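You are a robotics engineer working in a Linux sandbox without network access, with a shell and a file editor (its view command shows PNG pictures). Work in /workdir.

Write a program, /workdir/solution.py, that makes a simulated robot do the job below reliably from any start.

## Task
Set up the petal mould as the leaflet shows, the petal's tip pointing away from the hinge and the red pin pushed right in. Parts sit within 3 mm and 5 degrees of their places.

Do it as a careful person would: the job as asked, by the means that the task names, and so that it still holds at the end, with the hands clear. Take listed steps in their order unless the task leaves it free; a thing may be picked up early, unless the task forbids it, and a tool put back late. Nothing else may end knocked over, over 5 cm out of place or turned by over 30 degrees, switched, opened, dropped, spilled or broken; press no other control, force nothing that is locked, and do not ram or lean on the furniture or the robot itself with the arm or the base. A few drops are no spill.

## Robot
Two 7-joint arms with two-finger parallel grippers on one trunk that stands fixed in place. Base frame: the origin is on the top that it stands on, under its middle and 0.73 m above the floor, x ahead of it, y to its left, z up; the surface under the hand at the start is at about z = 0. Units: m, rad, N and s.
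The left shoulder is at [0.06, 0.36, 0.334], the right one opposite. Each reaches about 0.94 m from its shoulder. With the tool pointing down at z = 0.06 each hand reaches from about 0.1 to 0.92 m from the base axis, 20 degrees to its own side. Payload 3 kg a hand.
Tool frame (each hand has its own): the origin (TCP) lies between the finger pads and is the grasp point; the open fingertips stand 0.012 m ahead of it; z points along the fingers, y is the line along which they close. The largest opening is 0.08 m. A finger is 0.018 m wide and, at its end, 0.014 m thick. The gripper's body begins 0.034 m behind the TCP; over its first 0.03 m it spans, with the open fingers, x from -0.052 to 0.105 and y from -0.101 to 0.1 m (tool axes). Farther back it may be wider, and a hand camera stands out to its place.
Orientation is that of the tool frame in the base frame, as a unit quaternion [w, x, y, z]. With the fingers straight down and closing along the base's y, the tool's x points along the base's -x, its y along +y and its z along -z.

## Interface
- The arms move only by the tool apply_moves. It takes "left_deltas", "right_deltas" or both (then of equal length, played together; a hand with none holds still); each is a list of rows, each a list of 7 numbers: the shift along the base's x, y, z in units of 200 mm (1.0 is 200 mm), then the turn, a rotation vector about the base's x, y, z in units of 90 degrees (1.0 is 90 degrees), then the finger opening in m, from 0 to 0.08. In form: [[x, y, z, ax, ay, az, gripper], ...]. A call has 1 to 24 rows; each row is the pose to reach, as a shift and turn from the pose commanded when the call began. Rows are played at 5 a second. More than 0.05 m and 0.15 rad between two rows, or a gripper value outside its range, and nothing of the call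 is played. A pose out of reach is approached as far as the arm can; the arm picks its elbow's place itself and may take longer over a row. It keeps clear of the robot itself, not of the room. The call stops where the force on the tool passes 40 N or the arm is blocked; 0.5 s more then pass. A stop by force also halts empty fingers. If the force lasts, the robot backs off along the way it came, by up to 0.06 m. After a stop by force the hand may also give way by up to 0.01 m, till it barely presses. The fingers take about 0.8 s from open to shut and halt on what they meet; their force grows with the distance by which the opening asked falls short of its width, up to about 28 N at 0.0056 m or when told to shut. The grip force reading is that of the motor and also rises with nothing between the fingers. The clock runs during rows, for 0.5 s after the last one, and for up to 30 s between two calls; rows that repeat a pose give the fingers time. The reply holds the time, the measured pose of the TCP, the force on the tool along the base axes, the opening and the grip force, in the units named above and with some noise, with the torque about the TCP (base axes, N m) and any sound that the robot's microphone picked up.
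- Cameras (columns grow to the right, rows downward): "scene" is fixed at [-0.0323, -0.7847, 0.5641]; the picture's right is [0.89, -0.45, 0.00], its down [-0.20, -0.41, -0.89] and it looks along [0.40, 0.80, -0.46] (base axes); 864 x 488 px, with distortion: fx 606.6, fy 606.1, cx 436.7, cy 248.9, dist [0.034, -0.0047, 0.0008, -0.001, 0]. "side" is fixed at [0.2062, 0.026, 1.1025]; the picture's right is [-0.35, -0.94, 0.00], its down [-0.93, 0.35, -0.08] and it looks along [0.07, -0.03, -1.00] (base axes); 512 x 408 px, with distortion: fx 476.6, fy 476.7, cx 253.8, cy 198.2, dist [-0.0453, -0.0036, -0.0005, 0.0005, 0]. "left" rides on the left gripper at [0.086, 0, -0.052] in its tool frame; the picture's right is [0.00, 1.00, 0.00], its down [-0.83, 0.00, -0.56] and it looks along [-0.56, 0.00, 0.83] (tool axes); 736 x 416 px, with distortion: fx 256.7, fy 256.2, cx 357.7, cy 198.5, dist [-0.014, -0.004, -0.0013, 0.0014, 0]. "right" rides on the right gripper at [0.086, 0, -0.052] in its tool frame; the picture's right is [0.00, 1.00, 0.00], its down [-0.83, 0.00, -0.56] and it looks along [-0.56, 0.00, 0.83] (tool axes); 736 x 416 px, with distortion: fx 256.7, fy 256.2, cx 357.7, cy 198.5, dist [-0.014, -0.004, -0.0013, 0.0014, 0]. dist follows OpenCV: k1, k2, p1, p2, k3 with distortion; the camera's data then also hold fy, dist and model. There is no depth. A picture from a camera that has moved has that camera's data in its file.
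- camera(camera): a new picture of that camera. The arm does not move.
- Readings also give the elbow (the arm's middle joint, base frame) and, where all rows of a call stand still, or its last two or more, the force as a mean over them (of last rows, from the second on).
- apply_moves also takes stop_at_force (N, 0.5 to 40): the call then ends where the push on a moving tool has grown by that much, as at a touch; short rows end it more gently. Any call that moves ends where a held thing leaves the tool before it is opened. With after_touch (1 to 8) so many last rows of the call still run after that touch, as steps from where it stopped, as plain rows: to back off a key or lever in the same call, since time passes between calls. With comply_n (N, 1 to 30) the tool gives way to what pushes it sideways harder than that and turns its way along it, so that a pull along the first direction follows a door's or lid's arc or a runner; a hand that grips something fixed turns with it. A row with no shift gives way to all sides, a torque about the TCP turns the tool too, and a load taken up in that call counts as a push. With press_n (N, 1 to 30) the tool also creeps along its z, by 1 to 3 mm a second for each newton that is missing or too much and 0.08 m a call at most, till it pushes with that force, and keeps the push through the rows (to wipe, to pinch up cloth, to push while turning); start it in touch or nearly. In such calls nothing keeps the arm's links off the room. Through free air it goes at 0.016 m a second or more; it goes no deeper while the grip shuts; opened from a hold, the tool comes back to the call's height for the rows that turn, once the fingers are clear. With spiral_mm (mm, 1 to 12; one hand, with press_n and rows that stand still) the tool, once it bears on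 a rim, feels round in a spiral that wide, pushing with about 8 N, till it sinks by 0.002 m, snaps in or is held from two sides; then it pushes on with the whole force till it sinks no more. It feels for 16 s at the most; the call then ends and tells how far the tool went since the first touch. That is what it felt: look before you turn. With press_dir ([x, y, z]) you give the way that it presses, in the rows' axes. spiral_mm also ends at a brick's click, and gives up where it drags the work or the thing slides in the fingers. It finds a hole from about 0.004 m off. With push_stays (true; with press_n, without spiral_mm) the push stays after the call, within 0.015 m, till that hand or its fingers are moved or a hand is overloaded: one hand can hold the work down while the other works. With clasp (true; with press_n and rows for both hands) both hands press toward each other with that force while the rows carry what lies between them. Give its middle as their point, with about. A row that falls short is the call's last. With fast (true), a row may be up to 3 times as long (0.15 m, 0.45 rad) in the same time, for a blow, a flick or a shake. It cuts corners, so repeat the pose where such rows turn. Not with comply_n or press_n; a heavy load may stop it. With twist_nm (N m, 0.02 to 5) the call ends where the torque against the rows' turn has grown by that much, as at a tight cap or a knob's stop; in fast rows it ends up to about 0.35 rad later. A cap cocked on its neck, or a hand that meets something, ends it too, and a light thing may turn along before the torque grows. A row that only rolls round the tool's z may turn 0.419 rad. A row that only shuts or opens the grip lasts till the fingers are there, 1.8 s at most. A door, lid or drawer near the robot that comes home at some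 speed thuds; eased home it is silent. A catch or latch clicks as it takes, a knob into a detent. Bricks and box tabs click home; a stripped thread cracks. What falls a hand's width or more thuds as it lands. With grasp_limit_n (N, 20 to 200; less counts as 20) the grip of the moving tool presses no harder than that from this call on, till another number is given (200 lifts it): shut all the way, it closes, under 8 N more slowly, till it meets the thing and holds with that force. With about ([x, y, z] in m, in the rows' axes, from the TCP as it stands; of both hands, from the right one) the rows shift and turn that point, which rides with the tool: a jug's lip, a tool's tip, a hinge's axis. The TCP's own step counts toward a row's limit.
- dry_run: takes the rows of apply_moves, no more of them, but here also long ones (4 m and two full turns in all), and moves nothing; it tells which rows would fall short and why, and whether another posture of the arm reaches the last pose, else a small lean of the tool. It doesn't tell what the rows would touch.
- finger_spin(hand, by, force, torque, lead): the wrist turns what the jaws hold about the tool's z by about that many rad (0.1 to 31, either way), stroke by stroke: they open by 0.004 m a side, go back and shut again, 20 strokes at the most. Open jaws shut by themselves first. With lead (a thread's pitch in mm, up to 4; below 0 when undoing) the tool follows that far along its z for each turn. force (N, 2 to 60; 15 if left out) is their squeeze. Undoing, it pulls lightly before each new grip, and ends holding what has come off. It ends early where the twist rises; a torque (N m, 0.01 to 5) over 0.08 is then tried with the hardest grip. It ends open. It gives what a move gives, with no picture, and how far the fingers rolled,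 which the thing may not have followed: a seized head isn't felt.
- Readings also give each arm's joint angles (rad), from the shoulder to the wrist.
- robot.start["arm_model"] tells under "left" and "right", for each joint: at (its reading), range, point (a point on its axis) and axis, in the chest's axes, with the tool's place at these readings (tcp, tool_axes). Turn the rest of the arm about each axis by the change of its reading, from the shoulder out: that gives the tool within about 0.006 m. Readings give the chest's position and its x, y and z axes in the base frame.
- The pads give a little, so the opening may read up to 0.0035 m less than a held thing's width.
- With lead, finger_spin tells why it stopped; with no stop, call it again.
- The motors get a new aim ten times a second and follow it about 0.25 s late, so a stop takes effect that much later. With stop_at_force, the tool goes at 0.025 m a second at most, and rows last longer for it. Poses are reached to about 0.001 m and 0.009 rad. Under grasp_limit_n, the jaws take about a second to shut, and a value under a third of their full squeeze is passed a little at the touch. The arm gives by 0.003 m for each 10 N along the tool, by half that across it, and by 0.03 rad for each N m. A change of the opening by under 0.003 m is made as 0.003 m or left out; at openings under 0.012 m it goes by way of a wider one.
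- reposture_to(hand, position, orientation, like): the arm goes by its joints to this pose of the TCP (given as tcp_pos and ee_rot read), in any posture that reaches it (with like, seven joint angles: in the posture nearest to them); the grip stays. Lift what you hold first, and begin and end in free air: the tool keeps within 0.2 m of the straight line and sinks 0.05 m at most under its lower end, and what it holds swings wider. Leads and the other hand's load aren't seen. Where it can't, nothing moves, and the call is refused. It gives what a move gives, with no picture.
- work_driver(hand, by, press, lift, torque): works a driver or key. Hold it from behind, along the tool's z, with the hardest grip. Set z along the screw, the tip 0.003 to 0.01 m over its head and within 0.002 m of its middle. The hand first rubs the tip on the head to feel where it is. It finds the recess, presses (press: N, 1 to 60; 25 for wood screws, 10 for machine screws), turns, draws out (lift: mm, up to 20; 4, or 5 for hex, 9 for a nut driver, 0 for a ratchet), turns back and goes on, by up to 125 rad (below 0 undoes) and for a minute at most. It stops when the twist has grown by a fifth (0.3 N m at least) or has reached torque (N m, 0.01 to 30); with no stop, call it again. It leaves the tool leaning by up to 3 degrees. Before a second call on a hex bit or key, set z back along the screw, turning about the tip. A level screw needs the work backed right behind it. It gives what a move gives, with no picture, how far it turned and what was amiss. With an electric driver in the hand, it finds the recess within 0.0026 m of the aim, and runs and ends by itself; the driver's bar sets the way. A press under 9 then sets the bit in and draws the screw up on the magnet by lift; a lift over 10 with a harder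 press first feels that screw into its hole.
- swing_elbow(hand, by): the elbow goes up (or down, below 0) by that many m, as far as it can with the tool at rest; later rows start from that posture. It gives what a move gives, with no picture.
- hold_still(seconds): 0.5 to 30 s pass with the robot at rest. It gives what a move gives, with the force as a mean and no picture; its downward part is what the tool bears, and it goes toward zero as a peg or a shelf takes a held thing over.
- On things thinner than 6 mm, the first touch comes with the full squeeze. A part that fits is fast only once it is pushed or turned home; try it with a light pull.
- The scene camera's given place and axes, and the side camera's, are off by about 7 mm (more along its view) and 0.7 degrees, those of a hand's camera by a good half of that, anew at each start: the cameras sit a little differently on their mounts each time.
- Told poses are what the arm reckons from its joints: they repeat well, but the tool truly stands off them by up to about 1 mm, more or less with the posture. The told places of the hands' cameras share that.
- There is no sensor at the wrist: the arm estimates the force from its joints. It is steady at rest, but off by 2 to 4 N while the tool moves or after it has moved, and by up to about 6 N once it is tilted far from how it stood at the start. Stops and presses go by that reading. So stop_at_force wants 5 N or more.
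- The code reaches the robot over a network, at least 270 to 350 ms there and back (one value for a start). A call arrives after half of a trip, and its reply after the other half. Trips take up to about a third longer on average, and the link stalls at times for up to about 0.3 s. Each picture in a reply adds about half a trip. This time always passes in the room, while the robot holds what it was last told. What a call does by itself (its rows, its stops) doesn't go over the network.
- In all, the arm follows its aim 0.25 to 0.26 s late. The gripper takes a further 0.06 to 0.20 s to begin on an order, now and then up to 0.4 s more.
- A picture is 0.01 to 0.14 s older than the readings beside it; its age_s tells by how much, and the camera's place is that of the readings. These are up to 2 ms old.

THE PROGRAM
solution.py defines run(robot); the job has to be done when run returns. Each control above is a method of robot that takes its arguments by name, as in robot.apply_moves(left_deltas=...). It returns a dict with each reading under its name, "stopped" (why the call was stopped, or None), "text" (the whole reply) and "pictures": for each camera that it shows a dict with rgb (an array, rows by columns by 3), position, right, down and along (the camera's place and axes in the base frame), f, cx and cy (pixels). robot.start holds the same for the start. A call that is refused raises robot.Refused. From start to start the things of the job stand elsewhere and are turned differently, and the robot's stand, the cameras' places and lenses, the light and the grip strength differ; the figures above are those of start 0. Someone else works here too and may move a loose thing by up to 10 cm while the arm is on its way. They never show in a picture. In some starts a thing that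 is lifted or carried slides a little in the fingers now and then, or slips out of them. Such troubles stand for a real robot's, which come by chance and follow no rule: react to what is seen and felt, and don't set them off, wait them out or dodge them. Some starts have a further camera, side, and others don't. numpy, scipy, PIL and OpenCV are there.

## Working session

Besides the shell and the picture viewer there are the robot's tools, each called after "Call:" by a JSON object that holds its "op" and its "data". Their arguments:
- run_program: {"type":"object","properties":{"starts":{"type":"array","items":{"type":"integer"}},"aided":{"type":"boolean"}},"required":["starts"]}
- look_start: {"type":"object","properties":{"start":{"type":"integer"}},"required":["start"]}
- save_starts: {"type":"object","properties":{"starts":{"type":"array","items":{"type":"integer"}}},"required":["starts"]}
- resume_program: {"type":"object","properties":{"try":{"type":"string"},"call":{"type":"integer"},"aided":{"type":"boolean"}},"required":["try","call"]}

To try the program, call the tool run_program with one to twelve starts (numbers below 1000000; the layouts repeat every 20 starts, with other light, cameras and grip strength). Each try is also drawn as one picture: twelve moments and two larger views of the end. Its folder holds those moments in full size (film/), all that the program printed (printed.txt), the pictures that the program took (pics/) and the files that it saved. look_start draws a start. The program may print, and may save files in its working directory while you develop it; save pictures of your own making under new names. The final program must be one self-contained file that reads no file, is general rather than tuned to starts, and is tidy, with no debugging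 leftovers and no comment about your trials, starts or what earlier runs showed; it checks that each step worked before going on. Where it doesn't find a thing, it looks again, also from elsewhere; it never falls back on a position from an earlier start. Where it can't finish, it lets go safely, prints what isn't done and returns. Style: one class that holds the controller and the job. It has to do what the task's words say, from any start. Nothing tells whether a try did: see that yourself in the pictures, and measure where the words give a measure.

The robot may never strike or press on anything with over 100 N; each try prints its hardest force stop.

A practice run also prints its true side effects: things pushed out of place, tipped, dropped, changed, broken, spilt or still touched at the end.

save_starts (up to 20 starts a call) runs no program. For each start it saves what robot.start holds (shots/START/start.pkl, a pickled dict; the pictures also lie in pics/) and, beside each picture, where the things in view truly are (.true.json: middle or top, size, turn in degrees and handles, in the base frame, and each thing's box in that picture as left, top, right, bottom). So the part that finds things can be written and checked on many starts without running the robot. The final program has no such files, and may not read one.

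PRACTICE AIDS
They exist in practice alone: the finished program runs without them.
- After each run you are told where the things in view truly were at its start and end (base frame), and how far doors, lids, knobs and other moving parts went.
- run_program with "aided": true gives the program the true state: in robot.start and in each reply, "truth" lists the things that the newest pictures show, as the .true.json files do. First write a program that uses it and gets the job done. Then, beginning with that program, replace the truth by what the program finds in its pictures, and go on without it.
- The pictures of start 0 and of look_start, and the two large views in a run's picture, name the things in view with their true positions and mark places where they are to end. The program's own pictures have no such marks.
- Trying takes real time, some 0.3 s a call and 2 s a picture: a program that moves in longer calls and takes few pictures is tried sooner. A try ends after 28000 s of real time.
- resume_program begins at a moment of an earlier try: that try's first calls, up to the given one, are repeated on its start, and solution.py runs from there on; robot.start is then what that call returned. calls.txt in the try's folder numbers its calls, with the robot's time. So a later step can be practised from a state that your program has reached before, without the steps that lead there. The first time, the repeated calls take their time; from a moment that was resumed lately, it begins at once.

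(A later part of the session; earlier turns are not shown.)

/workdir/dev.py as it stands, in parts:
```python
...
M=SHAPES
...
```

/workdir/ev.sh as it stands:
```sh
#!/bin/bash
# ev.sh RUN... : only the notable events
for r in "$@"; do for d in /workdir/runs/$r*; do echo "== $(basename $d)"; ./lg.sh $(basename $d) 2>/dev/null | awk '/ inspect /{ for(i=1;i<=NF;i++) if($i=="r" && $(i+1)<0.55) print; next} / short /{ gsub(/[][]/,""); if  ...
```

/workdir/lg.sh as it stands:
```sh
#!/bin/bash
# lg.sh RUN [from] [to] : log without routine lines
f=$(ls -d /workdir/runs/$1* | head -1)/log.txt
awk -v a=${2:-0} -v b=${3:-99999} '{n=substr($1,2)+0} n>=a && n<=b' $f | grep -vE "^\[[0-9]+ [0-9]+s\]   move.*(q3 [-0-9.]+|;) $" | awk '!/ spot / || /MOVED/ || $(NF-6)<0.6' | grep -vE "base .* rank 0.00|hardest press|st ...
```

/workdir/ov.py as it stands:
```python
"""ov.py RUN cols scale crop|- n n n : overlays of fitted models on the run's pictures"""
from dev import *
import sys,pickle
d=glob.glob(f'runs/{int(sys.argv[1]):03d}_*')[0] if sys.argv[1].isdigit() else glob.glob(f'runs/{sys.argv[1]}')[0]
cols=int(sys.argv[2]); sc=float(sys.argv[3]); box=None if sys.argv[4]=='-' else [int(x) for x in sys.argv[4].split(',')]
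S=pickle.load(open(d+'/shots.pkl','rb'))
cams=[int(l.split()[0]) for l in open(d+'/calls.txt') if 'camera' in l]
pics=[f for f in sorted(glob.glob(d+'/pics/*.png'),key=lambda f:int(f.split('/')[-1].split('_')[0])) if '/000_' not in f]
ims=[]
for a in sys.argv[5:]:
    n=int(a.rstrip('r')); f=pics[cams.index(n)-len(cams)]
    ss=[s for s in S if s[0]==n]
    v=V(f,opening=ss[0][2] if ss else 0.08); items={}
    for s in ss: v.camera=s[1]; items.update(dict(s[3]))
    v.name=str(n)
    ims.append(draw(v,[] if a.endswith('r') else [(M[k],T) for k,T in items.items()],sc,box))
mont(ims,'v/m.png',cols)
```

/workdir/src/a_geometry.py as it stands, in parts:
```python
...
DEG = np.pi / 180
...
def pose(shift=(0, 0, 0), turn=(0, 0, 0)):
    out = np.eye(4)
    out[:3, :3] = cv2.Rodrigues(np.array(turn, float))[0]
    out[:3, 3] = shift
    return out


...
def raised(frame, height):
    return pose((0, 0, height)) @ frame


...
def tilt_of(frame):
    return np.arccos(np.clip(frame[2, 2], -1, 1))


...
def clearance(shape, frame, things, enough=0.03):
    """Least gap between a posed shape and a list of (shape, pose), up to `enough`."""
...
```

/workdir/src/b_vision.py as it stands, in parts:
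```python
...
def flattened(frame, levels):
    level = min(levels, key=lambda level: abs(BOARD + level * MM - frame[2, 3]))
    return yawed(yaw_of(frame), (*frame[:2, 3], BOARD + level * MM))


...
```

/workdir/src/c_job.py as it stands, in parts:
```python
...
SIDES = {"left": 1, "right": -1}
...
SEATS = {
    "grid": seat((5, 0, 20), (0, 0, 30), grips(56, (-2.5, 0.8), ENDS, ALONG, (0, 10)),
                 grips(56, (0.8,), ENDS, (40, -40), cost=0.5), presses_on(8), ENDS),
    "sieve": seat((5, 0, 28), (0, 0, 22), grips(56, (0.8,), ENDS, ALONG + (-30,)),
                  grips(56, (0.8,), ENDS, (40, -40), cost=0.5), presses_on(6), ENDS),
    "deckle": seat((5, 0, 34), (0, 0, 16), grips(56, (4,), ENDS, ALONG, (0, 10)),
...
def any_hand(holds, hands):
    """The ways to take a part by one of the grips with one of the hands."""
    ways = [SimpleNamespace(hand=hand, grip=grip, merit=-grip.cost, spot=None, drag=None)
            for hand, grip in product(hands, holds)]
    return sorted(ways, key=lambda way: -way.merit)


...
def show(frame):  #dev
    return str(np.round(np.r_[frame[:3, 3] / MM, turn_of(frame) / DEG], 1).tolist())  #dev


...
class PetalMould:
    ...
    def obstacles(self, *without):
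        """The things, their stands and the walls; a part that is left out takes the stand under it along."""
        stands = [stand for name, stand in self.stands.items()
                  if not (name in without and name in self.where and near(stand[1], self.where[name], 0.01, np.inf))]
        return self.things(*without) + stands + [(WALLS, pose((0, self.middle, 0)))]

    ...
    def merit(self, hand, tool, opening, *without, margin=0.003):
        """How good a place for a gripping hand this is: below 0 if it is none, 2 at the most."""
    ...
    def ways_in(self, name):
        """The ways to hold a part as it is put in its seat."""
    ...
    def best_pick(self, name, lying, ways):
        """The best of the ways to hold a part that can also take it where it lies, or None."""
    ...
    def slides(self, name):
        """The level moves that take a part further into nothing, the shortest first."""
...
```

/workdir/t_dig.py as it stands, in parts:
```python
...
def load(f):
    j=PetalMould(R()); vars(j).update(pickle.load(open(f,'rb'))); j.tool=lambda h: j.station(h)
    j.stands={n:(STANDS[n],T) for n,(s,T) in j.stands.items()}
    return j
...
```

Call:
{"op": "run_program", "data": {"starts": [141,161,163,166,168,169,170,172,175,176,177,178]}}

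```text
start 141: the program ran to its end; ended at 638 s after 299 calls; force stops 0; side effects: none; picture: runs/041_start141/film.png
truly, at the start (base frame, m): drain grid middle [0.365, 0.32, 0.023], turned -90.0 degrees; wire sieve plate middle [0.365, -0.26, 0.022], turned -90.0 degrees; petal deckle middle [0.489, 0.36, 0.019], turned 126.0 degrees; petal plunger middle [0.435, 0.101, 0.033], turned 167.0 degrees; press lever middle [0.527, -0.269, 0.03], turned 179.0 degrees; hinge pin middle [0.452, -0.07, 0.027], turned -90.0 degrees; iron weight middle [0.485, 0.226, 0.022], turned 119.0 degrees; petal mould leaflet middle [0.625, 0.03, 0.133], turned -90.0 degrees; blue craft board middle [0.35, 0.03, 0.014], turned -90.0 degrees
truly, at the end (base frame, m): drain grid middle [0.275, 0.03, 0.033], turned 90.0 degrees; wire sieve plate middle [0.275, 0.03, 0.04], turned -90.0 degrees; petal deckle middle [0.275, 0.031, 0.053], turned -90.0 degrees; petal plunger middle [0.275, 0.031, 0.067], turned -89.0 degrees; press lever middle [0.275, 0.042, 0.112], turned -90.0 degrees; hinge pin middle [0.27, 0.134, 0.102], turned -90.0 degrees; iron weight middle [0.276, -0.051, 0.123], turned -83.0 degrees; mould base middle [0.275, 0.035, 0.063], turned -90.0 degrees; blue craft board middle [0.35, 0.03, 0.014], turned -90.0 degrees; petal mould leaflet middle [0.625, 0.03, 0.133], turned -90.0 degrees

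start 161: the program ran to its end; ended at 577 s after 269 calls; force stops 0; side effects: none; picture: runs/041_start161/film.png
truly, at the start (base frame, m): drain grid middle [0.365, 0.32, 0.023], turned -90.0 degrees; wire sieve plate middle [0.365, -0.26, 0.022], turned -90.0 degrees; petal deckle middle [0.489, 0.36, 0.019], turned 126.0 degrees; petal plunger middle [0.435, 0.101, 0.033], turned 167.0 degrees; press lever middle [0.527, -0.269, 0.03], turned 179.0 degrees; hinge pin middle [0.452, -0.07, 0.027], turned -90.0 degrees; iron weight middle [0.485, 0.226, 0.022], turned 119.0 degrees; petal mould leaflet middle [0.625, 0.03, 0.133], turned -90.0 degrees; blue craft board middle [0.35, 0.03, 0.014], turned -90.0 degrees; mould base middle [0.275, 0.035, 0.063], turned -90.0 degrees
truly, at the end (base frame, m): drain grid middle [0.275, 0.03, 0.033], turned -90.0 degrees; wire sieve plate middle [0.275, 0.031, 0.04], turned -90.0 degrees; petal deckle middle [0.275, 0.031, 0.053], turned -90.0 degrees; petal plunger middle [0.275, 0.03, 0.067], turned -89.0 degrees; press lever middle [0.275, 0.043, 0.112], turned -90.0 degrees; hinge pin middle [0.27, 0.135, 0.102], turned -90.0 degrees; iron weight middle [0.275, -0.05, 0.123], turned -127.0 degrees; mould base middle [0.275, 0.035, 0.063], turned -90.0 degrees; blue craft board middle [0.35, 0.03, 0.014], turned -90.0 degrees; petal mould leaflet middle [0.625, 0.03, 0.133], turned -90.0 degrees

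start 163: the program ran to its end; ended at 581 s after 282 calls; force stops 0; side effects: none; picture: runs/041_start163/film.png
truly, at the start (base frame, m): drain grid middle [0.365, 0.27, 0.023], turned -90.0 degrees; wire sieve plate middle [0.365, -0.31, 0.022], turned -90.0 degrees; petal deckle middle [0.51, 0.326, 0.019], turned 134.0 degrees; petal plunger middle [0.393, 0.107, 0.033], turned 119.0 degrees; press lever middle [0.463, -0.294, 0.03], turned 66.0 degrees; hinge pin middle [0.452, -0.12, 0.027], turned -90.0 degrees; iron weight middle [0.413, -0.02, 0.022], turned 148.0 degrees; petal mould leaflet middle [0.627, -0.009, 0.133], turned -90.0 degrees; blue craft board middle [0.35, -0.02, 0.014], turned -90.0 degrees; mould base middle [0.275, -0.015, 0.063], turned -90.0 degrees
truly, at the end (base frame, m): drain grid middle [0.276, -0.021, 0.033], turned -90.0 degrees; wire sieve plate middle [0.275, -0.02, 0.04], turned -90.0 degrees; petal deckle middle [0.274, -0.019, 0.053], turned -90.0 degrees; petal plunger middle [0.274, -0.02, 0.067], turned -89.0 degrees; press lever middle [0.275, -0.007, 0.112], turned -90.0 degrees; hinge pin middle [0.27, 0.084, 0.102], turned -90.0 degrees; iron weight middle [0.274, -0.101, 0.123], turned 87.0 degrees; mould base middle [0.275, -0.015, 0.063], turned -90.0 degrees; blue craft board middle [0.35, -0.02, 0.014], turned -90.0 degrees; petal mould leaflet middle [0.627, -0.009, 0.133], turned -90.0 degrees

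start 166: the program ran to its end; ended at 785 s after 334 calls; force stops 0; side effects: none; picture: runs/041_start166/film.png
truly, at the start (base frame, m): drain grid middle [0.365, 0.32, 0.023], turned -90.0 degrees; wire sieve plate middle [0.365, -0.26, 0.022], turned -90.0 degrees; petal deckle middle [0.523, 0.318, 0.019], turned -11.0 degrees; petal plunger middle [0.453, 0.047, 0.033], turned 103.0 degrees; press lever middle [0.447, -0.329, 0.03], turned 93.0 degrees; hinge pin middle [0.452, -0.07, 0.027], turned -90.0 degrees; iron weight middle [0.372, 0.157, 0.022], turned -169.0 degrees; petal mould leaflet middle [0.635, 0.05, 0.133], turned -89.0 degrees; blue craft board middle [0.35, 0.03, 0.014], turned -90.0 degrees; mould base middle [0.275, 0.035, 0.063], turned -90.0 degrees
truly, at the end (base frame, m): drain grid middle [0.274, 0.03, 0.033], turned -90.0 degrees; wire sieve plate middle [0.275, 0.03, 0.04], turned 90.0 degrees; petal deckle middle [0.275, 0.031, 0.053], turned -90.0 degrees; petal plunger middle [0.274, 0.03, 0.067], turned -90.0 degrees; press lever middle [0.274, 0.043, 0.112], turned -90.0 degrees; hinge pin middle [0.27, 0.136, 0.102], turned -90.0 degrees; iron weight middle [0.275, -0.05, 0.123], turned 120.0 degrees; mould base middle [0.275, 0.035, 0.063], turned -90.0 degrees; blue craft board middle [0.35, 0.03, 0.014], turned -90.0 degrees; petal mould leaflet middle [0.635, 0.05, 0.133], turned -89.0 degrees

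start 168: the program ran to its end; ended at 1026 s after 411 calls; force stops 0; side effects: none; picture: runs/041_start168/film.png
truly, at the start (base frame, m): drain grid middle [0.365, 0.32, 0.023], turned -90.0 degrees; wire sieve plate middle [0.365, -0.26, 0.022], turned -90.0 degrees; petal deckle middle [0.438, 0.328, 0.019], turned 88.0 degrees; petal plunger middle [0.437, 0.09, 0.033], turned -153.0 degrees; press lever middle [0.456, -0.319, 0.03], turned 80.0 degrees; hinge pin middle [0.452, -0.07, 0.027], turned -90.0 degrees; iron weight middle [0.418, -0.007, 0.022], turned -102.0 degrees; petal mould leaflet middle [0.632, 0.118, 0.133], turned -91.0 degrees; blue craft board middle [0.35, 0.03, 0.014], turned -90.0 degrees; mould base middle [0.275, 0.035, 0.063], turned -90.0 degrees
truly, at the end (base frame, m): drain grid middle [0.274, 0.03, 0.033], turned -90.0 degrees; wire sieve plate middle [0.275, 0.029, 0.04], turned -90.0 degrees; petal deckle middle [0.275, 0.03, 0.053], turned -90.0 degrees; petal plunger middle [0.275, 0.03, 0.067], turned -90.0 degrees; press lever middle [0.274, 0.043, 0.112], turned -90.0 degrees; hinge pin middle [0.27, 0.135, 0.102], turned -90.0 degrees; iron weight middle [0.275, -0.05, 0.123], turned 49.0 degrees; petal mould leaflet middle [0.632, 0.118, 0.133], turned -91.0 degrees; mould base middle [0.275, 0.035, 0.063], turned -90.0 degrees; blue craft board middle [0.35, 0.03, 0.014], turned -90.0 degrees

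start 169: the program ran to its end; ended at 559 s after 258 calls; force stops 0; side effects: none; picture: runs/041_start169/film.png
truly, at the start (base frame, m): drain grid middle [0.365, 0.32, 0.023], turned -90.0 degrees; wire sieve plate middle [0.365, -0.26, 0.022], turned -90.0 degrees; petal deckle middle [0.512, 0.379, 0.019], turned -45.0 degrees; petal plunger middle [0.408, 0.165, 0.033], turned 69.0 degrees; press lever middle [0.527, -0.308, 0.029], turned 2.0 degrees; hinge pin middle [0.452, -0.07, 0.027], turned -90.0 degrees; iron weight middle [0.402, -0.146, 0.022], turned 74.0 degrees; petal mould leaflet middle [0.625, 0.03, 0.133], turned -90.0 degrees; blue craft board middle [0.35, 0.03, 0.014], turned -90.0 degrees
truly, at the end (base frame, m): drain grid middle [0.275, 0.03, 0.033], turned -90.0 degrees; wire sieve plate middle [0.275, 0.031, 0.04], turned -90.0 degrees; petal deckle middle [0.276, 0.03, 0.053], turned -90.0 degrees; petal plunger middle [0.276, 0.03, 0.067], turned -91.0 degrees; press lever middle [0.275, 0.043, 0.112], turned -90.0 degrees; hinge pin middle [0.27, 0.135, 0.102], turned -90.0 degrees; iron weight middle [0.275, -0.051, 0.123], turned -12.0 degrees; mould base middle [0.275, 0.035, 0.063], turned -90.0 degrees; blue craft board middle [0.35, 0.03, 0.014], turned -90.0 degrees; petal mould leaflet middle [0.625, 0.03, 0.133], turned -90.0 degrees

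start 170: the program ran to its end; ended at 598 s after 269 calls; force stops 0; side effects: none; picture: runs/041_start170/film.png
truly, at the start (base frame, m): drain grid middle [0.365, 0.32, 0.023], turned -90.0 degrees; wire sieve plate middle [0.365, -0.26, 0.022], turned -90.0 degrees; petal deckle middle [0.484, 0.333, 0.019], turned 143.0 degrees; petal plunger middle [0.445, 0.16, 0.033], turned -170.0 degrees; press lever middle [0.465, -0.247, 0.03], turned -90.0 degrees; hinge pin middle [0.452, -0.07, 0.027], turned -90.0 degrees; iron weight middle [0.38, 0.038, 0.022], turned 165.0 degrees; petal mould leaflet middle [0.625, 0.03, 0.133], turned -90.0 degrees; blue craft board middle [0.35, 0.03, 0.014], turned -90.0 degrees; mould base middle [0.275, 0.035, 0.063], turned -90.0 degrees
truly, at the end (base frame, m): drain grid middle [0.275, 0.03, 0.033], turned -90.0 degrees; wire sieve plate middle [0.275, 0.03, 0.04], turned -90.0 degrees; petal deckle middle [0.275, 0.031, 0.053], turned -90.0 degrees; petal plunger middle [0.275, 0.031, 0.067], turned -91.0 degrees; press lever middle [0.275, 0.043, 0.112], turned -90.0 degrees; hinge pin middle [0.27, 0.135, 0.102], turned -90.0 degrees; iron weight middle [0.275, -0.051, 0.123], turned 110.0 degrees; mould base middle [0.275, 0.035, 0.063], turned -90.0 degrees; blue craft board middle [0.35, 0.03, 0.014], turned -90.0 degrees; petal mould leaflet middle [0.625, 0.03, 0.133], turned -90.0 degrees

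start 172: the program ran to its end; ended at 582 s after 263 calls; force stops 0; side effects: none; picture: runs/041_start172/film.png
truly, at the start (base frame, m): drain grid middle [0.365, 0.32, 0.023], turned -90.0 degrees; wire sieve plate middle [0.365, -0.26, 0.022], turned -90.0 degrees; petal deckle middle [0.477, 0.332, 0.019], turned -124.0 degrees; petal plunger middle [0.411, 0.088, 0.033], turned -157.0 degrees; press lever middle [0.443, -0.2, 0.03], turned 87.0 degrees; hinge pin middle [0.452, -0.07, 0.027], turned -90.0 degrees; iron weight middle [0.406, -0.015, 0.022], turned 144.0 degrees; petal mould leaflet middle [0.625, 0.03, 0.133], turned -90.0 degrees; blue craft board middle [0.35, 0.03, 0.014], turned -90.0 degrees; mould base middle [0.275, 0.035, 0.063], turned -90.0 degrees
truly, at the end (base frame, m): drain grid middle [0.274, 0.029, 0.033], turned 90.0 degrees; wire sieve plate middle [0.276, 0.03, 0.04], turned -90.0 degrees; petal deckle middle [0.276, 0.031, 0.053], turned -90.0 degrees; petal plunger middle [0.276, 0.031, 0.067], turned -90.0 degrees; press lever middle [0.275, 0.043, 0.112], turned -90.0 degrees; hinge pin middle [0.27, 0.135, 0.102], turned -90.0 degrees; iron weight middle [0.275, -0.051, 0.123], turned 84.0 degrees; mould base middle [0.275, 0.035, 0.063], turned -90.0 degrees; blue craft board middle [0.35, 0.03, 0.014], turned -90.0 degrees; petal mould leaflet middle [0.625, 0.03, 0.133], turned -90.0 degrees

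start 175: the program ran to its end; ended at 1121 s after 472 calls; force stops 0; side effects: none; picture: runs/041_start175/film.png
truly, at the start (base frame, m): drain grid middle [0.365, 0.32, 0.023], turned -90.0 degrees; wire sieve plate middle [0.365, -0.26, 0.022], turned -90.0 degrees; petal deckle middle [0.474, 0.379, 0.019], turned -120.0 degrees; petal plunger middle [0.397, 0.116, 0.033], turned 132.0 degrees; press lever middle [0.465, -0.247, 0.03], turned -90.0 degrees; hinge pin middle [0.452, -0.07, 0.027], turned -90.0 degrees; iron weight middle [0.403, 0.007, 0.022], turned 81.0 degrees; petal mould leaflet middle [0.634, 0.0, 0.133], turned -91.0 degrees; mould base middle [0.275, 0.035, 0.063], turned -90.0 degrees; blue craft board middle [0.35, 0.03, 0.014], turned -90.0 degrees
truly, at the end (base frame, m): drain grid middle [0.275, 0.031, 0.033], turned -90.0 degrees; wire sieve plate middle [0.276, 0.03, 0.04], turned -90.0 degrees; petal deckle middle [0.275, 0.03, 0.053], turned -90.0 degrees; petal plunger middle [0.275, 0.029, 0.067], turned -90.0 degrees; press lever middle [0.276, 0.043, 0.112], turned -90.0 degrees; hinge pin middle [0.271, 0.135, 0.102], turned -90.0 degrees; iron weight middle [0.276, -0.051, 0.123], turned 32.0 degrees; mould base middle [0.275, 0.035, 0.063], turned -90.0 degrees; blue craft board middle [0.35, 0.03, 0.014], turned -90.0 degrees; petal mould leaflet middle [0.634, 0.0, 0.133], turned -91.0 degrees

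start 176: the program ran to its end; ended at 516 s after 227 calls; force stops 0; side effects: none; picture: runs/041_start176/film.png
truly, at the start (base frame, m): drain grid middle [0.365, 0.42, 0.023], turned -90.0 degrees; wire sieve plate middle [0.365, -0.16, 0.022], turned -90.0 degrees; petal deckle middle [0.472, 0.462, 0.019], turned 73.0 degrees; petal plunger middle [0.389, 0.24, 0.033], turned 69.0 degrees; press lever middle [0.511, -0.173, 0.03], turned 143.0 degrees; hinge pin middle [0.452, 0.03, 0.027], turned -90.0 degrees; iron weight middle [0.364, -0.045, 0.022], turned -83.0 degrees; petal mould leaflet middle [0.625, 0.13, 0.133], turned -90.0 degrees; blue craft board middle [0.35, 0.13, 0.014], turned -90.0 degrees; mould base middle [0.275, 0.135, 0.063], turned -90.0 degrees
truly, at the end (base frame, m): drain grid middle [0.275, 0.13, 0.033], turned 90.0 degrees; wire sieve plate middle [0.275, 0.13, 0.04], turned -90.0 degrees; petal deckle middle [0.276, 0.13, 0.053], turned -90.0 degrees; petal plunger middle [0.276, 0.13, 0.067], turned -91.0 degrees; press lever middle [0.275, 0.142, 0.112], turned -90.0 degrees; hinge pin middle [0.27, 0.235, 0.102], turned -90.0 degrees; iron weight middle [0.274, 0.049, 0.123], turned -163.0 degrees; mould base middle [0.275, 0.135, 0.063], turned -90.0 degrees; blue craft board middle [0.35, 0.13, 0.014], turned -90.0 degrees; petal mould leaflet middle [0.625, 0.13, 0.133], turned -90.0 degrees

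start 177: the program ran to its end; ended at 519 s after 230 calls; force stops 0; side effects: none; picture: runs/041_start177/film.png
truly, at the start (base frame, m): drain grid middle [0.365, 0.32, 0.023], turned -90.0 degrees; wire sieve plate middle [0.365, -0.26, 0.022], turned -90.0 degrees; petal deckle middle [0.498, 0.356, 0.019], turned 35.0 degrees; petal plunger middle [0.429, 0.149, 0.033], turned 89.0 degrees; press lever middle [0.492, -0.305, 0.03], turned -96.0 degrees; hinge pin middle [0.452, -0.07, 0.027], turned -90.0 degrees; iron weight middle [0.401, 0.031, 0.022], turned 10.0 degrees; petal mould leaflet middle [0.628, 0.051, 0.133], turned -89.0 degrees; blue craft board middle [0.35, 0.03, 0.014], turned -90.0 degrees
truly, at the end (base frame, m): drain grid middle [0.275, 0.03, 0.033], turned -90.0 degrees; wire sieve plate middle [0.275, 0.03, 0.04], turned -90.0 degrees; petal deckle middle [0.276, 0.031, 0.053], turned -90.0 degrees; petal plunger middle [0.276, 0.029, 0.067], turned -91.0 degrees; press lever middle [0.275, 0.042, 0.112], turned -90.0 degrees; hinge pin middle [0.27, 0.135, 0.102], turned -90.0 degrees; iron weight middle [0.274, -0.051, 0.123], turned -54.0 degrees; mould base middle [0.275, 0.035, 0.063], turned -90.0 degrees; blue craft board middle [0.35, 0.03, 0.014], turned -90.0 degrees; petal mould leaflet middle [0.628, 0.051, 0.133], turned -89.0 degrees

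start 178: the program ran to its end; ended at 828 s after 385 calls; force stops 0; side effects: none; picture: runs/041_start178/film.png
truly, at the start (base frame, m): drain grid middle [0.365, 0.32, 0.023], turned -90.0 degrees; wire sieve plate middle [0.365, -0.26, 0.022], turned -90.0 degrees; petal deckle middle [0.465, 0.3, 0.019], turned -90.0 degrees; petal plunger middle [0.404, 0.111, 0.033], turned 116.0 degrees; press lever middle [0.497, -0.293, 0.03], turned -140.0 degrees; hinge pin middle [0.452, -0.07, 0.027], turned -90.0 degrees; iron weight middle [0.326, -0.145, 0.022], turned 87.0 degrees; petal mould leaflet middle [0.625, 0.03, 0.133], turned -90.0 degrees; blue craft board middle [0.35, 0.03, 0.014], turned -90.0 degrees; mould base middle [0.275, 0.035, 0.063], turned -90.0 degrees
truly, at the end (base frame, m): drain grid middle [0.275, 0.03, 0.033], turned -90.0 degrees; wire sieve plate middle [0.275, 0.031, 0.04], turned -90.0 degrees; petal deckle middle [0.275, 0.031, 0.053], turned -90.0 degrees; petal plunger middle [0.275, 0.03, 0.067], turned -89.0 degrees; press lever middle [0.275, 0.043, 0.112], turned -90.0 degrees; hinge pin middle [0.27, 0.135, 0.102], turned -90.0 degrees; iron weight middle [0.274, -0.05, 0.123], turned -156.0 degrees; mould base middle [0.275, 0.035, 0.063], turned -90.0 degrees; blue craft board middle [0.35, 0.03, 0.014], turned -90.0 degrees; petal mould leaflet middle [0.625, 0.03, 0.133], turned -90.0 degrees
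```

```bash
cd /workdir && ./ev.sh 041_start168 041_start175
```

```text
== 041_start168
22 NOTE study grid
37 aside deckle [477,347,9,0,0,90]
87 move right 13 [350,18,99,127,-127,0] w 0.0 held thing left the tool
94 spot plunger [448,162,8,0,0,-145] r 0.88 M
94 spot sieve [355,-7,15,11,11,89] r 0.82 M
94 NOTE study sieve
109 aside weight [477,7,9,0,0,-30]
120 NOTE study sieve
132 NOTE drag sieve [26. 15.  0.]
144 spot sieve [374,2,8,0,0,90] r 0.88 M
144 NOTE study sieve
159 NOTE drag sieve [20. 35.  0.]
170 NOTE study sieve
188 NOTE drag sieve [  0. -10.   0.]
267 move left 11 [356,39,135,168,61,1] w 0.0 held thing left the tool
274 spot plunger [374,66,8,0,0,-105] r 0.86 M
371 move left 21 [392,-30,137,176,33,0] w 0.0146 held thing left the tool
379 spot weight [393,-23,9,0,0,1] r 0.93 M
== 041_start175
36 move left 13 [364,246,111,-122,-121,-11] w 0.0058 held thing left the tool
43 spot grid [367,313,18,0,0,89] r 0.88 M
82 move right 13 [350,32,101,126,-127,-0] w 0.0313 held thing left the tool
89 spot sieve [340,31,19,16,16,89] r 0.81 M
89 NOTE study sieve
107 aside weight [462,10,9,0,0,30]
119 NOTE study sieve
127 spot plunger [398,117,8,0,-0,132] r 0.78 M
133 aside plunger [442,150,9,0,0,120]
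144 NOTE study sieve
162 TEXT left hand out of reach,approached as far as the arm can: row 6 (row 6: the arm would meet the other a
168 aside pin [402,-130,17,0,0,30]
182 NOTE study sieve
196 aside plunger [462,150,9,0,0,120]
207 NOTE study sieve
222 aside weight [482,10,9,0,0,60]
233 NOTE study sieve
247 NOTE drag sieve [80. -0.  0.]
259 spot sieve [413,30,9,0,0,90] r 0.90 M
409 pinched 0.054 24.7
432 move left 21 [424,-15,105,142,108,0] w 0.0007 held thing left the tool
440 spot weight [435,-11,9,0,0,-109] r 0.89 M
```

```bash
cd /workdir && ./ev.sh 041_start178 041_start166 041_start141; cat runs/041_*/printed.txt
```

```text
== 041_start178
63 move right 4 [364,-258,66,-126,127,-0] w 0.0087 held thing left the tool
70 spot sieve [364,-260,19,0,0,87] r 0.92 M
82 move right 13 [358,-172,81,125,-128,0] w 0.0003 held thing left the tool
89 spot sieve [362,-209,24,14,2,84] r 0.84 M
115 NOTE study deckle
137 aside deckle [462,327,9,0,0,-120]
160 move left 5 [449,303,106,-151,-87,-13] w 0.0041 held thing left the tool
167 spot deckle [463,326,9,0,0,-120] r 0.89 M
235 move right 9 [385,-166,134,-94,153,-0] w 0.0 held thing left the tool
242 spot lever [413,-206,9,0,0,51] r 0.67 M
242 NOTE study lever
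246 spot lever [420,-211,16,46,-96,-96] r 0.78 M
246 way lever right [2,11,10,89,0,0] 0.036 1.63 ROUGH
256 aside lever False
256 NOTE put aside lever [422,-252,17,90,0,0]
269 NOTE study lever
274 way lever right [93,6,39,84,-84,58] 0.024 0.75 ROUGH
285 aside lever False
285 NOTE put aside lever [422,-272,11,9,-15,-119]
== 041_start166
63 move right 13 [350,22,100,-127,127,-0] w 0.0 held thing left the tool
70 spot sieve [357,-12,15,11,11,89] r 0.85 M
70 NOTE study sieve
81 NOTE drag sieve [ 30. -52.   0.]
94 spot sieve [384,-56,8,0,0,88] r 0.91 M
94 NOTE study sieve
111 aside sieve [382,-150,9,0,0,180]
117 move left 4 [421,-151,27,1,-180,0] w 0.0 held thing left the tool
125 spot sieve [380,-162,8,0,0,-0] r 0.87 M
154 NOTE study deckle
176 aside deckle [462,330,9,0,0,-60]
== 041_start141
34 move left 4 [364,294,52,-122,-121,-10] w 0.0281 held thing left the tool
102 NOTE study deckle
116 aside deckle [482,370,9,0,0,90]
258 move left 21 [373,58,132,172,51,0] w 0.0183 held thing left the tool
266 spot weight [376,72,9,0,0,-2] r 0.92 M
```

```bash
cd /workdir && awk '{n=substr($1,2)+0} n>=144 && n<=182' runs/041_start175/log.txt | sed -E 's/ err \[[^]]*\] F \[[^]]*\]//; s/, /,/g' | cut -c1-260; python3 ov.py 041_start175 2 1 - 88 89 143 144
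```

```text
[144 398s] state saved
[144 398s] NOTE study sieve
[145 404s]   move left 17 [360.9,163.0,195.3,-126.1,-125.7,2.5] w 0.0796 q [0.79,-0.32,-0.24,2.8,-0.09,0.7,-0.94] elbow [57,391,659] ; 
[146 408s]   move left 17 [341.2,-19.6,110.1,-179.1,0.2,-15.8] w 0.0796 q [1.02,0.19,-0.1,2.54,-0.39,0.33,-1.85] elbow [140,245,629] ; 
[148 410s]   move left 4 [341.0,-19.6,125.6,-179.1,0.2,-15.8] w 0.0796 q [1.02,0.14,-0.08,2.55,-0.37,0.37,-1.87] elbow [133,256,635] ; 
[149 412s]   move left 5 [340.8,30.6,125.9,-179.2,0.4,-16.0] w 0.0796 q [0.97,0.06,-0.12,2.68,-0.42,0.32,-1.9] elbow [125,283,645] ; 
[150 414s]   move left 4 [340.4,30.5,110.8,-179.2,0.4,-15.8] w 0.0796 q [0.97,0.11,-0.12,2.67,-0.46,0.27,-1.86] elbow [134,271,640] ; 
[151 414s] spot sieve 151 [340.6,30.3,19.4,17.2,17.0,88.8] rank 0.84 e 0.94 c 1.00 s 1.00 
[151 414s] way pin right [-25.5,0.0,4.0,180.0,0.0,0.0] 0.034 4.0 
[152 430s]   move right 4 [379.4,-273.2,290.9,-0.0,-165.1,-0.0] w 0.0796 q [0.36,-0.47,-0.12,2.62,0.01,1.25,0.26] elbow [-3,-394,653] ; 
[153 435s]   move right 17 [415.5,-196.0,290.9,125.4,-126.2,-2.7] w 0.0796 q [0.67,-0.41,-0.24,2.59,-0.09,1.0,-1.06] elbow [30,-408,656] ; 
[154 439s]   move right 17 [451.3,-118.8,290.9,178.9,-1.3,15.6] w 0.0796 q [0.95,-0.3,-0.37,2.52,-0.3,0.78,-2.34] elbow [74,-392,659] ; 
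[155 441s]   move right 5 [451.3,-119.4,231.1,178.9,-1.4,15.6] w 0.0796 q [0.94,-0.18,-0.39,2.58,-0.3,0.6,-2.33] elbow [97,-362,659] ; 
[157 444s]   move right 6 [451.4,-119.1,305.7,178.9,-1.4,15.6] w 0.0796 q [0.94,-0.32,-0.35,2.5,-0.29,0.82,-2.34] elbow [68,-397,658] ; 
[158 445s]   move right 5 [451.8,-69.2,305.5,178.9,-1.4,15.6] w 0.0796 q [0.98,-0.22,-0.3,2.41,-0.25,0.82,-2.29] elbow [86,-366,660] ; 
[159 447s]   move right 5 [451.8,-68.8,251.0,178.9,-1.4,15.6] w 0.0796 q [0.97,-0.13,-0.31,2.47,-0.25,0.67,-2.28] elbow [103,-342,657] ; 
[160 447s] spot pin 160 [452.3,-68.6,27.0,0.0,0.0,-0.1] rank 0.76 e 0.77 c 1.00 s 0.97 
[161 458s]   move right 1 [451.8,-68.8,250.9,178.9,-1.4,15.6] w 0.0346 q [0.97,-0.12,-0.31,2.47,-0.25,0.67,-2.28] elbow [103,-342,657] ; 
[162 460s]   move left 8 [335.5,34.6,238.2,-178.0,0.9,-5.3] w 0.0796 q [1.09,-0.23,-0.21,2.59,-0.16,0.77,-2.15] elbow [77,363,660] ; 
[162 460s]    TEXT left hand out of reach,approached as far as the arm can: row 6 (row 6: the arm would meet the other arm; short by 0.004 m and 0.0 rad)
[163 464s]   move left 17 [362.6,256.8,276.4,-121.5,-121.5,-4.0] w 0.0796 q [0.57,-0.6,-0.19,2.76,-0.22,1.1,-1.04] elbow [-25,433,641] ; 
[164 466s]   move right 9 [426.4,-69.3,71.1,179.7,0.0,0.2] w 0.0346 q [0.93,0.31,-0.23,2.49,0.19,0.35,-2.6] elbow [178,-232,610] ; 
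[165 469s]   move right 5 [426.3,-68.6,30.9,179.7,0.0,0.2] w 0.0346 q [0.88,0.43,-0.16,2.46,0.24,0.26,-2.64] elbow [201,-211,588] ; 
[166 469s] check 166 [-1.2,-1.1,-0.3,0.0,-0.0,0.0] rank 0.61 e 0.79 c 0.78 s 0.97
[167 471s]   move right 1 [426.2,-68.9,31.0,179.7,0.0,0.2] w 0.0169 q [0.88,0.43,-0.16,2.46,0.24,0.26,-2.64] elbow [201,-211,588] ; 
[168 473s]   move right 4 [426.6,-68.6,50.6,179.7,0.0,0.2] w 0.0166 q [0.89,0.37,-0.18,2.48,0.21,0.31,-2.62] elbow [191,-222,600] ; 
[168 473s] aside pin [402.5,-130.0,17.8,0.0,0.0,30.0]
[169 475s]   move right 4 [426.5,-68.6,62.5,179.7,0.0,0.2] w 0.0166 q [0.9,0.33,-0.2,2.49,0.18,0.33,-2.6] elbow [184,-229,606] ; 
[170 477s]   move right 8 [380.5,-141.7,62.3,173.1,46.4,0.5] w 0.0166 q [0.78,0.19,-0.15,2.74,0.07,0.21,-3.11] elbow [169,-270,628] ; 
[171 479s]   move right 4 [380.5,-142.1,47.2,173.1,46.4,0.5] w 0.0166 q [0.75,0.25,-0.12,2.74,0.09,0.16,-3.13] elbow [182,-260,620] ; 
[172 479s] held 172 slid [-0.2,-1.4,-0.0,0.5,0.0,0.2] rank 0.51 e 0.73 c 0.75 s 0.71
[173 483s]   move right 4 [380.9,-143.0,42.3,172.4,47.0,0.4] w 0.0166 q [0.76,0.27,-0.13,2.73,0.08,0.15,-3.12] elbow [185,-256,617] ; 
[174 485s]   move right 4 [381.4,-142.7,22.0,172.4,47.0,0.4] w 0.0166 q [0.73,0.34,-0.09,2.71,0.09,0.1,-3.13] elbow [202,-244,604] ; 
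[175 486s]   move right 1 [381.3,-142.8,22.0,172.4,47.0,0.4] w 0.0277 q [0.73,0.34,-0.09,2.71,0.09,0.1,-3.13] elbow [202,-244,604] ; 
[176 488s]   move right 5 [380.7,-142.2,62.2,172.4,47.0,0.5] w 0.0277 q [0.82,0.2,-0.19,2.74,0.07,0.21,-3.11] elbow [168,-268,628] ; 
[177 490s]   move right 8 [380.8,-142.4,210.0,172.5,46.8,0.4] w 0.0277 q [0.81,-0.29,-0.22,2.73,-0.13,0.7,-2.97] elbow [65,-381,660] ; 
[178 496s]   reposture right [-0.3,0.0,-0.6,0.0,0.1,-0.0] q [0.38,-0.46,-0.14,2.63,0.0,1.22,0.26] ; 
[179 497s]   move right 1 [380.3,-273.3,280.4,0.2,-164.9,-0.0] w 0.0799 q [0.38,-0.46,-0.14,2.63,0.0,1.22,0.26] elbow [3,-395,654] ; 
[180 500s]   reposture left [-0.1,0.1,0.3,0.0,0.1,-0.1] q [0.29,-0.5,-0.25,2.66,-0.1,1.23,0.14] ; 
[182 500s] spot pin 182 [404.9,-129.0,16.1,-1.7,6.8,28.2] rank 0.73 e 0.79 c 1.00 s 0.97 
[182 500s] state saved
[182 500s] NOTE study sieve
```

View /workdir/v/m.png

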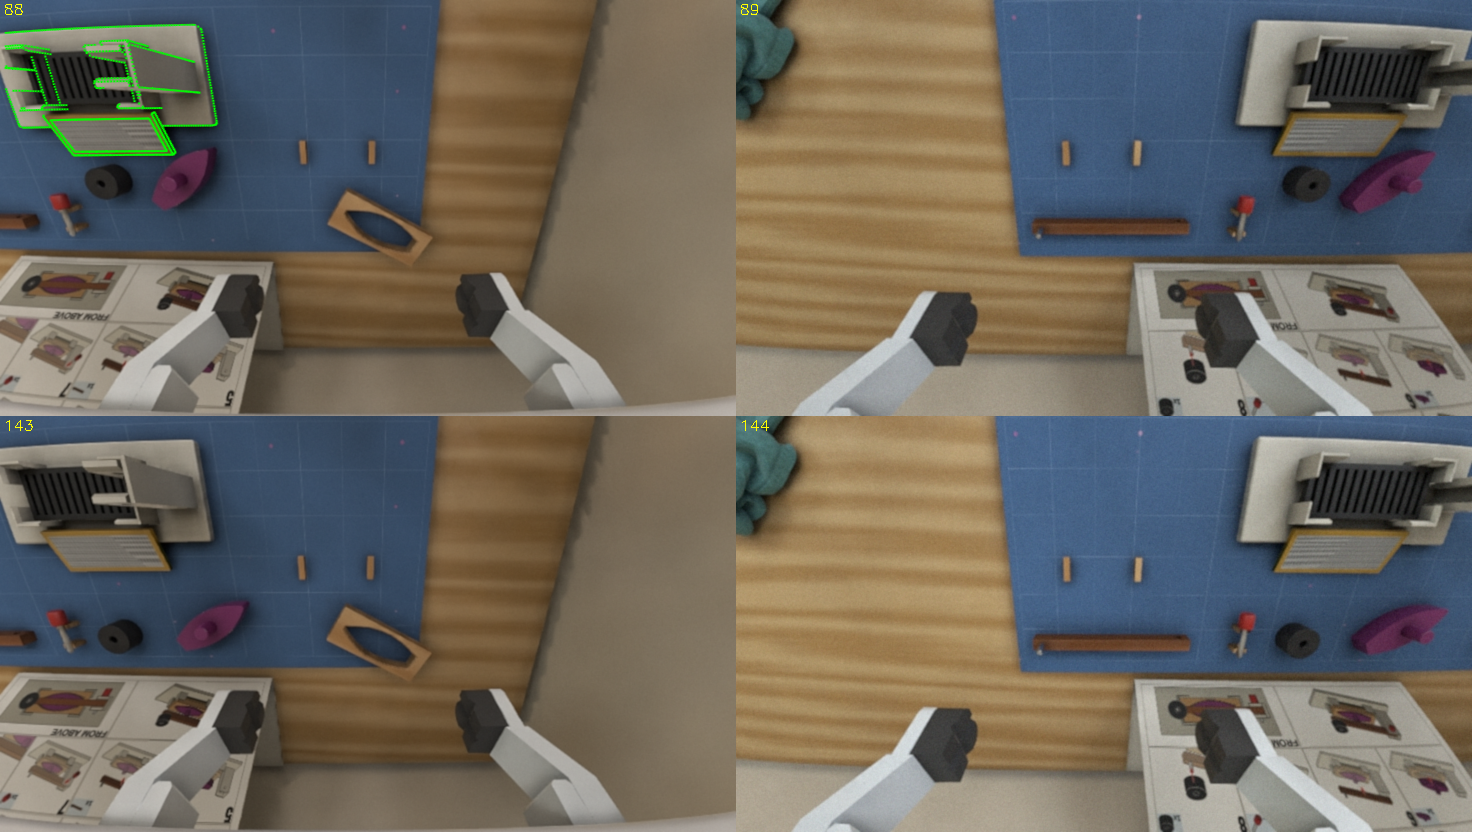

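```bash
cd /workdir && cat > t_tmp.py <<'EOF'
from t_dig import *
for f in ('runs/041_start175/state119.pkl','runs/041_start175/state144.pkl','runs/041_start168/state120.pkl'):
    j=load(f); name='sieve'; shape=M[name]; lying=j.where[name]
    print(f,np.round(show(lying)),{k:np.round(show(v)[:4]).tolist() for k,v in j.where.items() if k in('weight','plunger','pin')})
    presses=[way for way in any_hand(SEATS[name].presses, SIDES) if tilt_of(lying @ way.grip.pose) > 155 * DEG]
    print(len(presses),[round(j.merit(w.hand,raised(lying@w.grip.pose,0.004),w.grip.width,name),2) for w in presses])
    level, holds = flattened(lying, (0,)), j.ways_in(name) + any_hand(SEATS[name].all_grips, SIDES)
    n=0
    for move in j.slides(name):
        spot=pose(move)@level; c=clearance(shape,spot,j.obstacles(name))
        if c<0.006: continue
        later=j.best_pick(name,spot,holds); n+=1
        if later or n%3==0: print('  ',np.round(move*1000),round(c*1000),later and round(later.merit,2), later and [round(min(j.merit(w.hand,pose(s*move)@raised(lying@w.grip.pose,0.004),w.grip.width,name) for s in (0,.5,1)),1) for w in presses])
EOF
python3 t_tmp.py; ./lg.sh 041_start168 120 200 | cut -c1-120
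```

```text
runs/041_start175/state119.pkl [341.  30.  19.  90.  21.] {'plunger': [399.0, 123.0, 15.0, 133.0], 'pin': [452.0, -69.0, 27.0, -1.0], 'weight': [462.0, 10.0, 9.0, 30.0]}
8 [np.float64(-1.21), np.float64(-0.74), np.float64(-1.21), np.float64(-0.74), np.float64(1.78), np.float64(1.16), np.float64(1.78), np.float64(1.16)]
   [ 25. -43.   0.] 7 None None
   [ 35. -61.   0.] 17 None None
runs/041_start175/state144.pkl [341.  31.  19.  90.  21.] {'pin': [452.0, -69.0, 27.0, -1.0], 'weight': [462.0, 10.0, 9.0, 30.0], 'plunger': [442.0, 149.0, 9.0, 120.0]}
8 [np.float64(1.72), np.float64(-0.14), np.float64(1.72), np.float64(-0.14), np.float64(1.82), np.float64(1.11), np.float64(1.82), np.float64(1.11)]
   [26. 15.  0.] 8 None None
   [35. 20.  0.] 16 None None
   [50. -0.  0.] 21 None None
   [ 30. -52.   0.] 12 None None
   [30. 52.  0.] 11 None None
   [ 40. -69.   0.] 12 None None
runs/041_start168/state120.pkl [356.  -7.  16.  90.  15.] {'plunger': [448.0, 163.0, 9.0, -145.0], 'pin': [451.0, -70.0, 27.0, -2.0], 'weight': [477.0, 8.0, 9.0, -30.0]}
8 [2.0, 2.0, 2.0, 2.0, 2.0, 2.0, 2.0, 2.0]
   [9. 5. 0.] 6 None None
   [20.  0.  0.] 16 None None
   [ 15. -26.   0.] 13 None None
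   [26. 15.  0.] 10 2.38 [2.0, 2.0, 2.0, 2.0, 2.0, 2.0, 2.0, 2.0]
   [20. 35.  0.] 17 None None
   [25. 43.  0.] 18 2.4 [2.0, 2.0, 2.0, 2.0, 2.0, 2.0, 2.0, 2.0]
   [ 30. -52.   0.] 6 0.51 [np.float64(2.0), np.float64(2.0), 2.0, 2.0, 2.0, 2.0, 2.0, 2.0]
   [30. 52.  0.] 10 None None
   [61. 35.  0.] 11 2.83 [2.0, np.float64(1.9), np.float64(2.0), np.float64(1.9), 2.0, 2.0, 2.0, 2.0]
120 state saved
120 NOTE study sieve
127 way sieve left [0,0,18,127.3,127.3,0] 0.03 -0.0 
132 NOTE drag sieve [26. 15.  0.]
136 move left 12 [361.4,-6.8,32.9,0.3,-165.2,-0.2] err [0.8,-0.4,6.6,0.1,0.1,0.2] F [-0.6,-0.1,2.9] w 0.0299 STOP row 9 
140 reposture left [0.7,0.1,-0.1,0.1,-0.1,-0.1] q [0.3,-0.5,-0.25,2.66,-0.1,1.24,0.14] ; 
142 reposture right [-0.4,0.3,0.4,0.2,-0.1,0.1] q [0.36,-0.46,-0.13,2.63,0,1.22,0.25] ; 
144 spot sieve 143 [374.1,2.4,8.8,0,0,90.2] r 0.88 e 0.94 c 1.00 s 1.00 MOVED
144 state saved
144 NOTE study sieve
148 way sieve left [0,0,18,127.3,127.3,0] 0.03 -0.0 
152 way sieve left [0,0,18,127.3,-127.3,0] 0.03 -0.0 
159 NOTE drag sieve [20. 35.  0.]
163 move left 12 [374.4,1.7,26.8,179.9,-0.4,0.2] err [0.3,-0.5,6.7,-0.1,-0.1,-0.3] F [1.1,2.2,3.2] w 0.0302 STOP row 8  
167 reposture left [0,-0.5,-0.2,0,0.1,0.1] q [0.3,-0.5,-0.24,2.66,-0.1,1.24,0.14] ; 
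170 state saved
170 NOTE study sieve
174 way sieve left [0,0,18,127.3,-127.3,0] 0.03 -0.0 
181 way sieve left [0,0,20.5,-116.4,-116.4,-20.5] 0.03 -0.4 
188 NOTE drag sieve [  0. -10.   0.]
192 move left 12 [391.6,33.9,28.9,0,-160.2,-0.2] err [-0.3,1,6.6,0.1,-0.2,-0.1] F [-1.5,0.2,3.5] w 0.0302 STOP row 9  fo
196 reposture left [-0.8,-0.8,-0.2,-0.1,0.1,-0.1] q [0.3,-0.5,-0.25,2.65,-0.1,1.24,0.14] ; 
199 state saved
199 way sieve right [0,0,12.8,0,180,0] 0.072 3.0 
```

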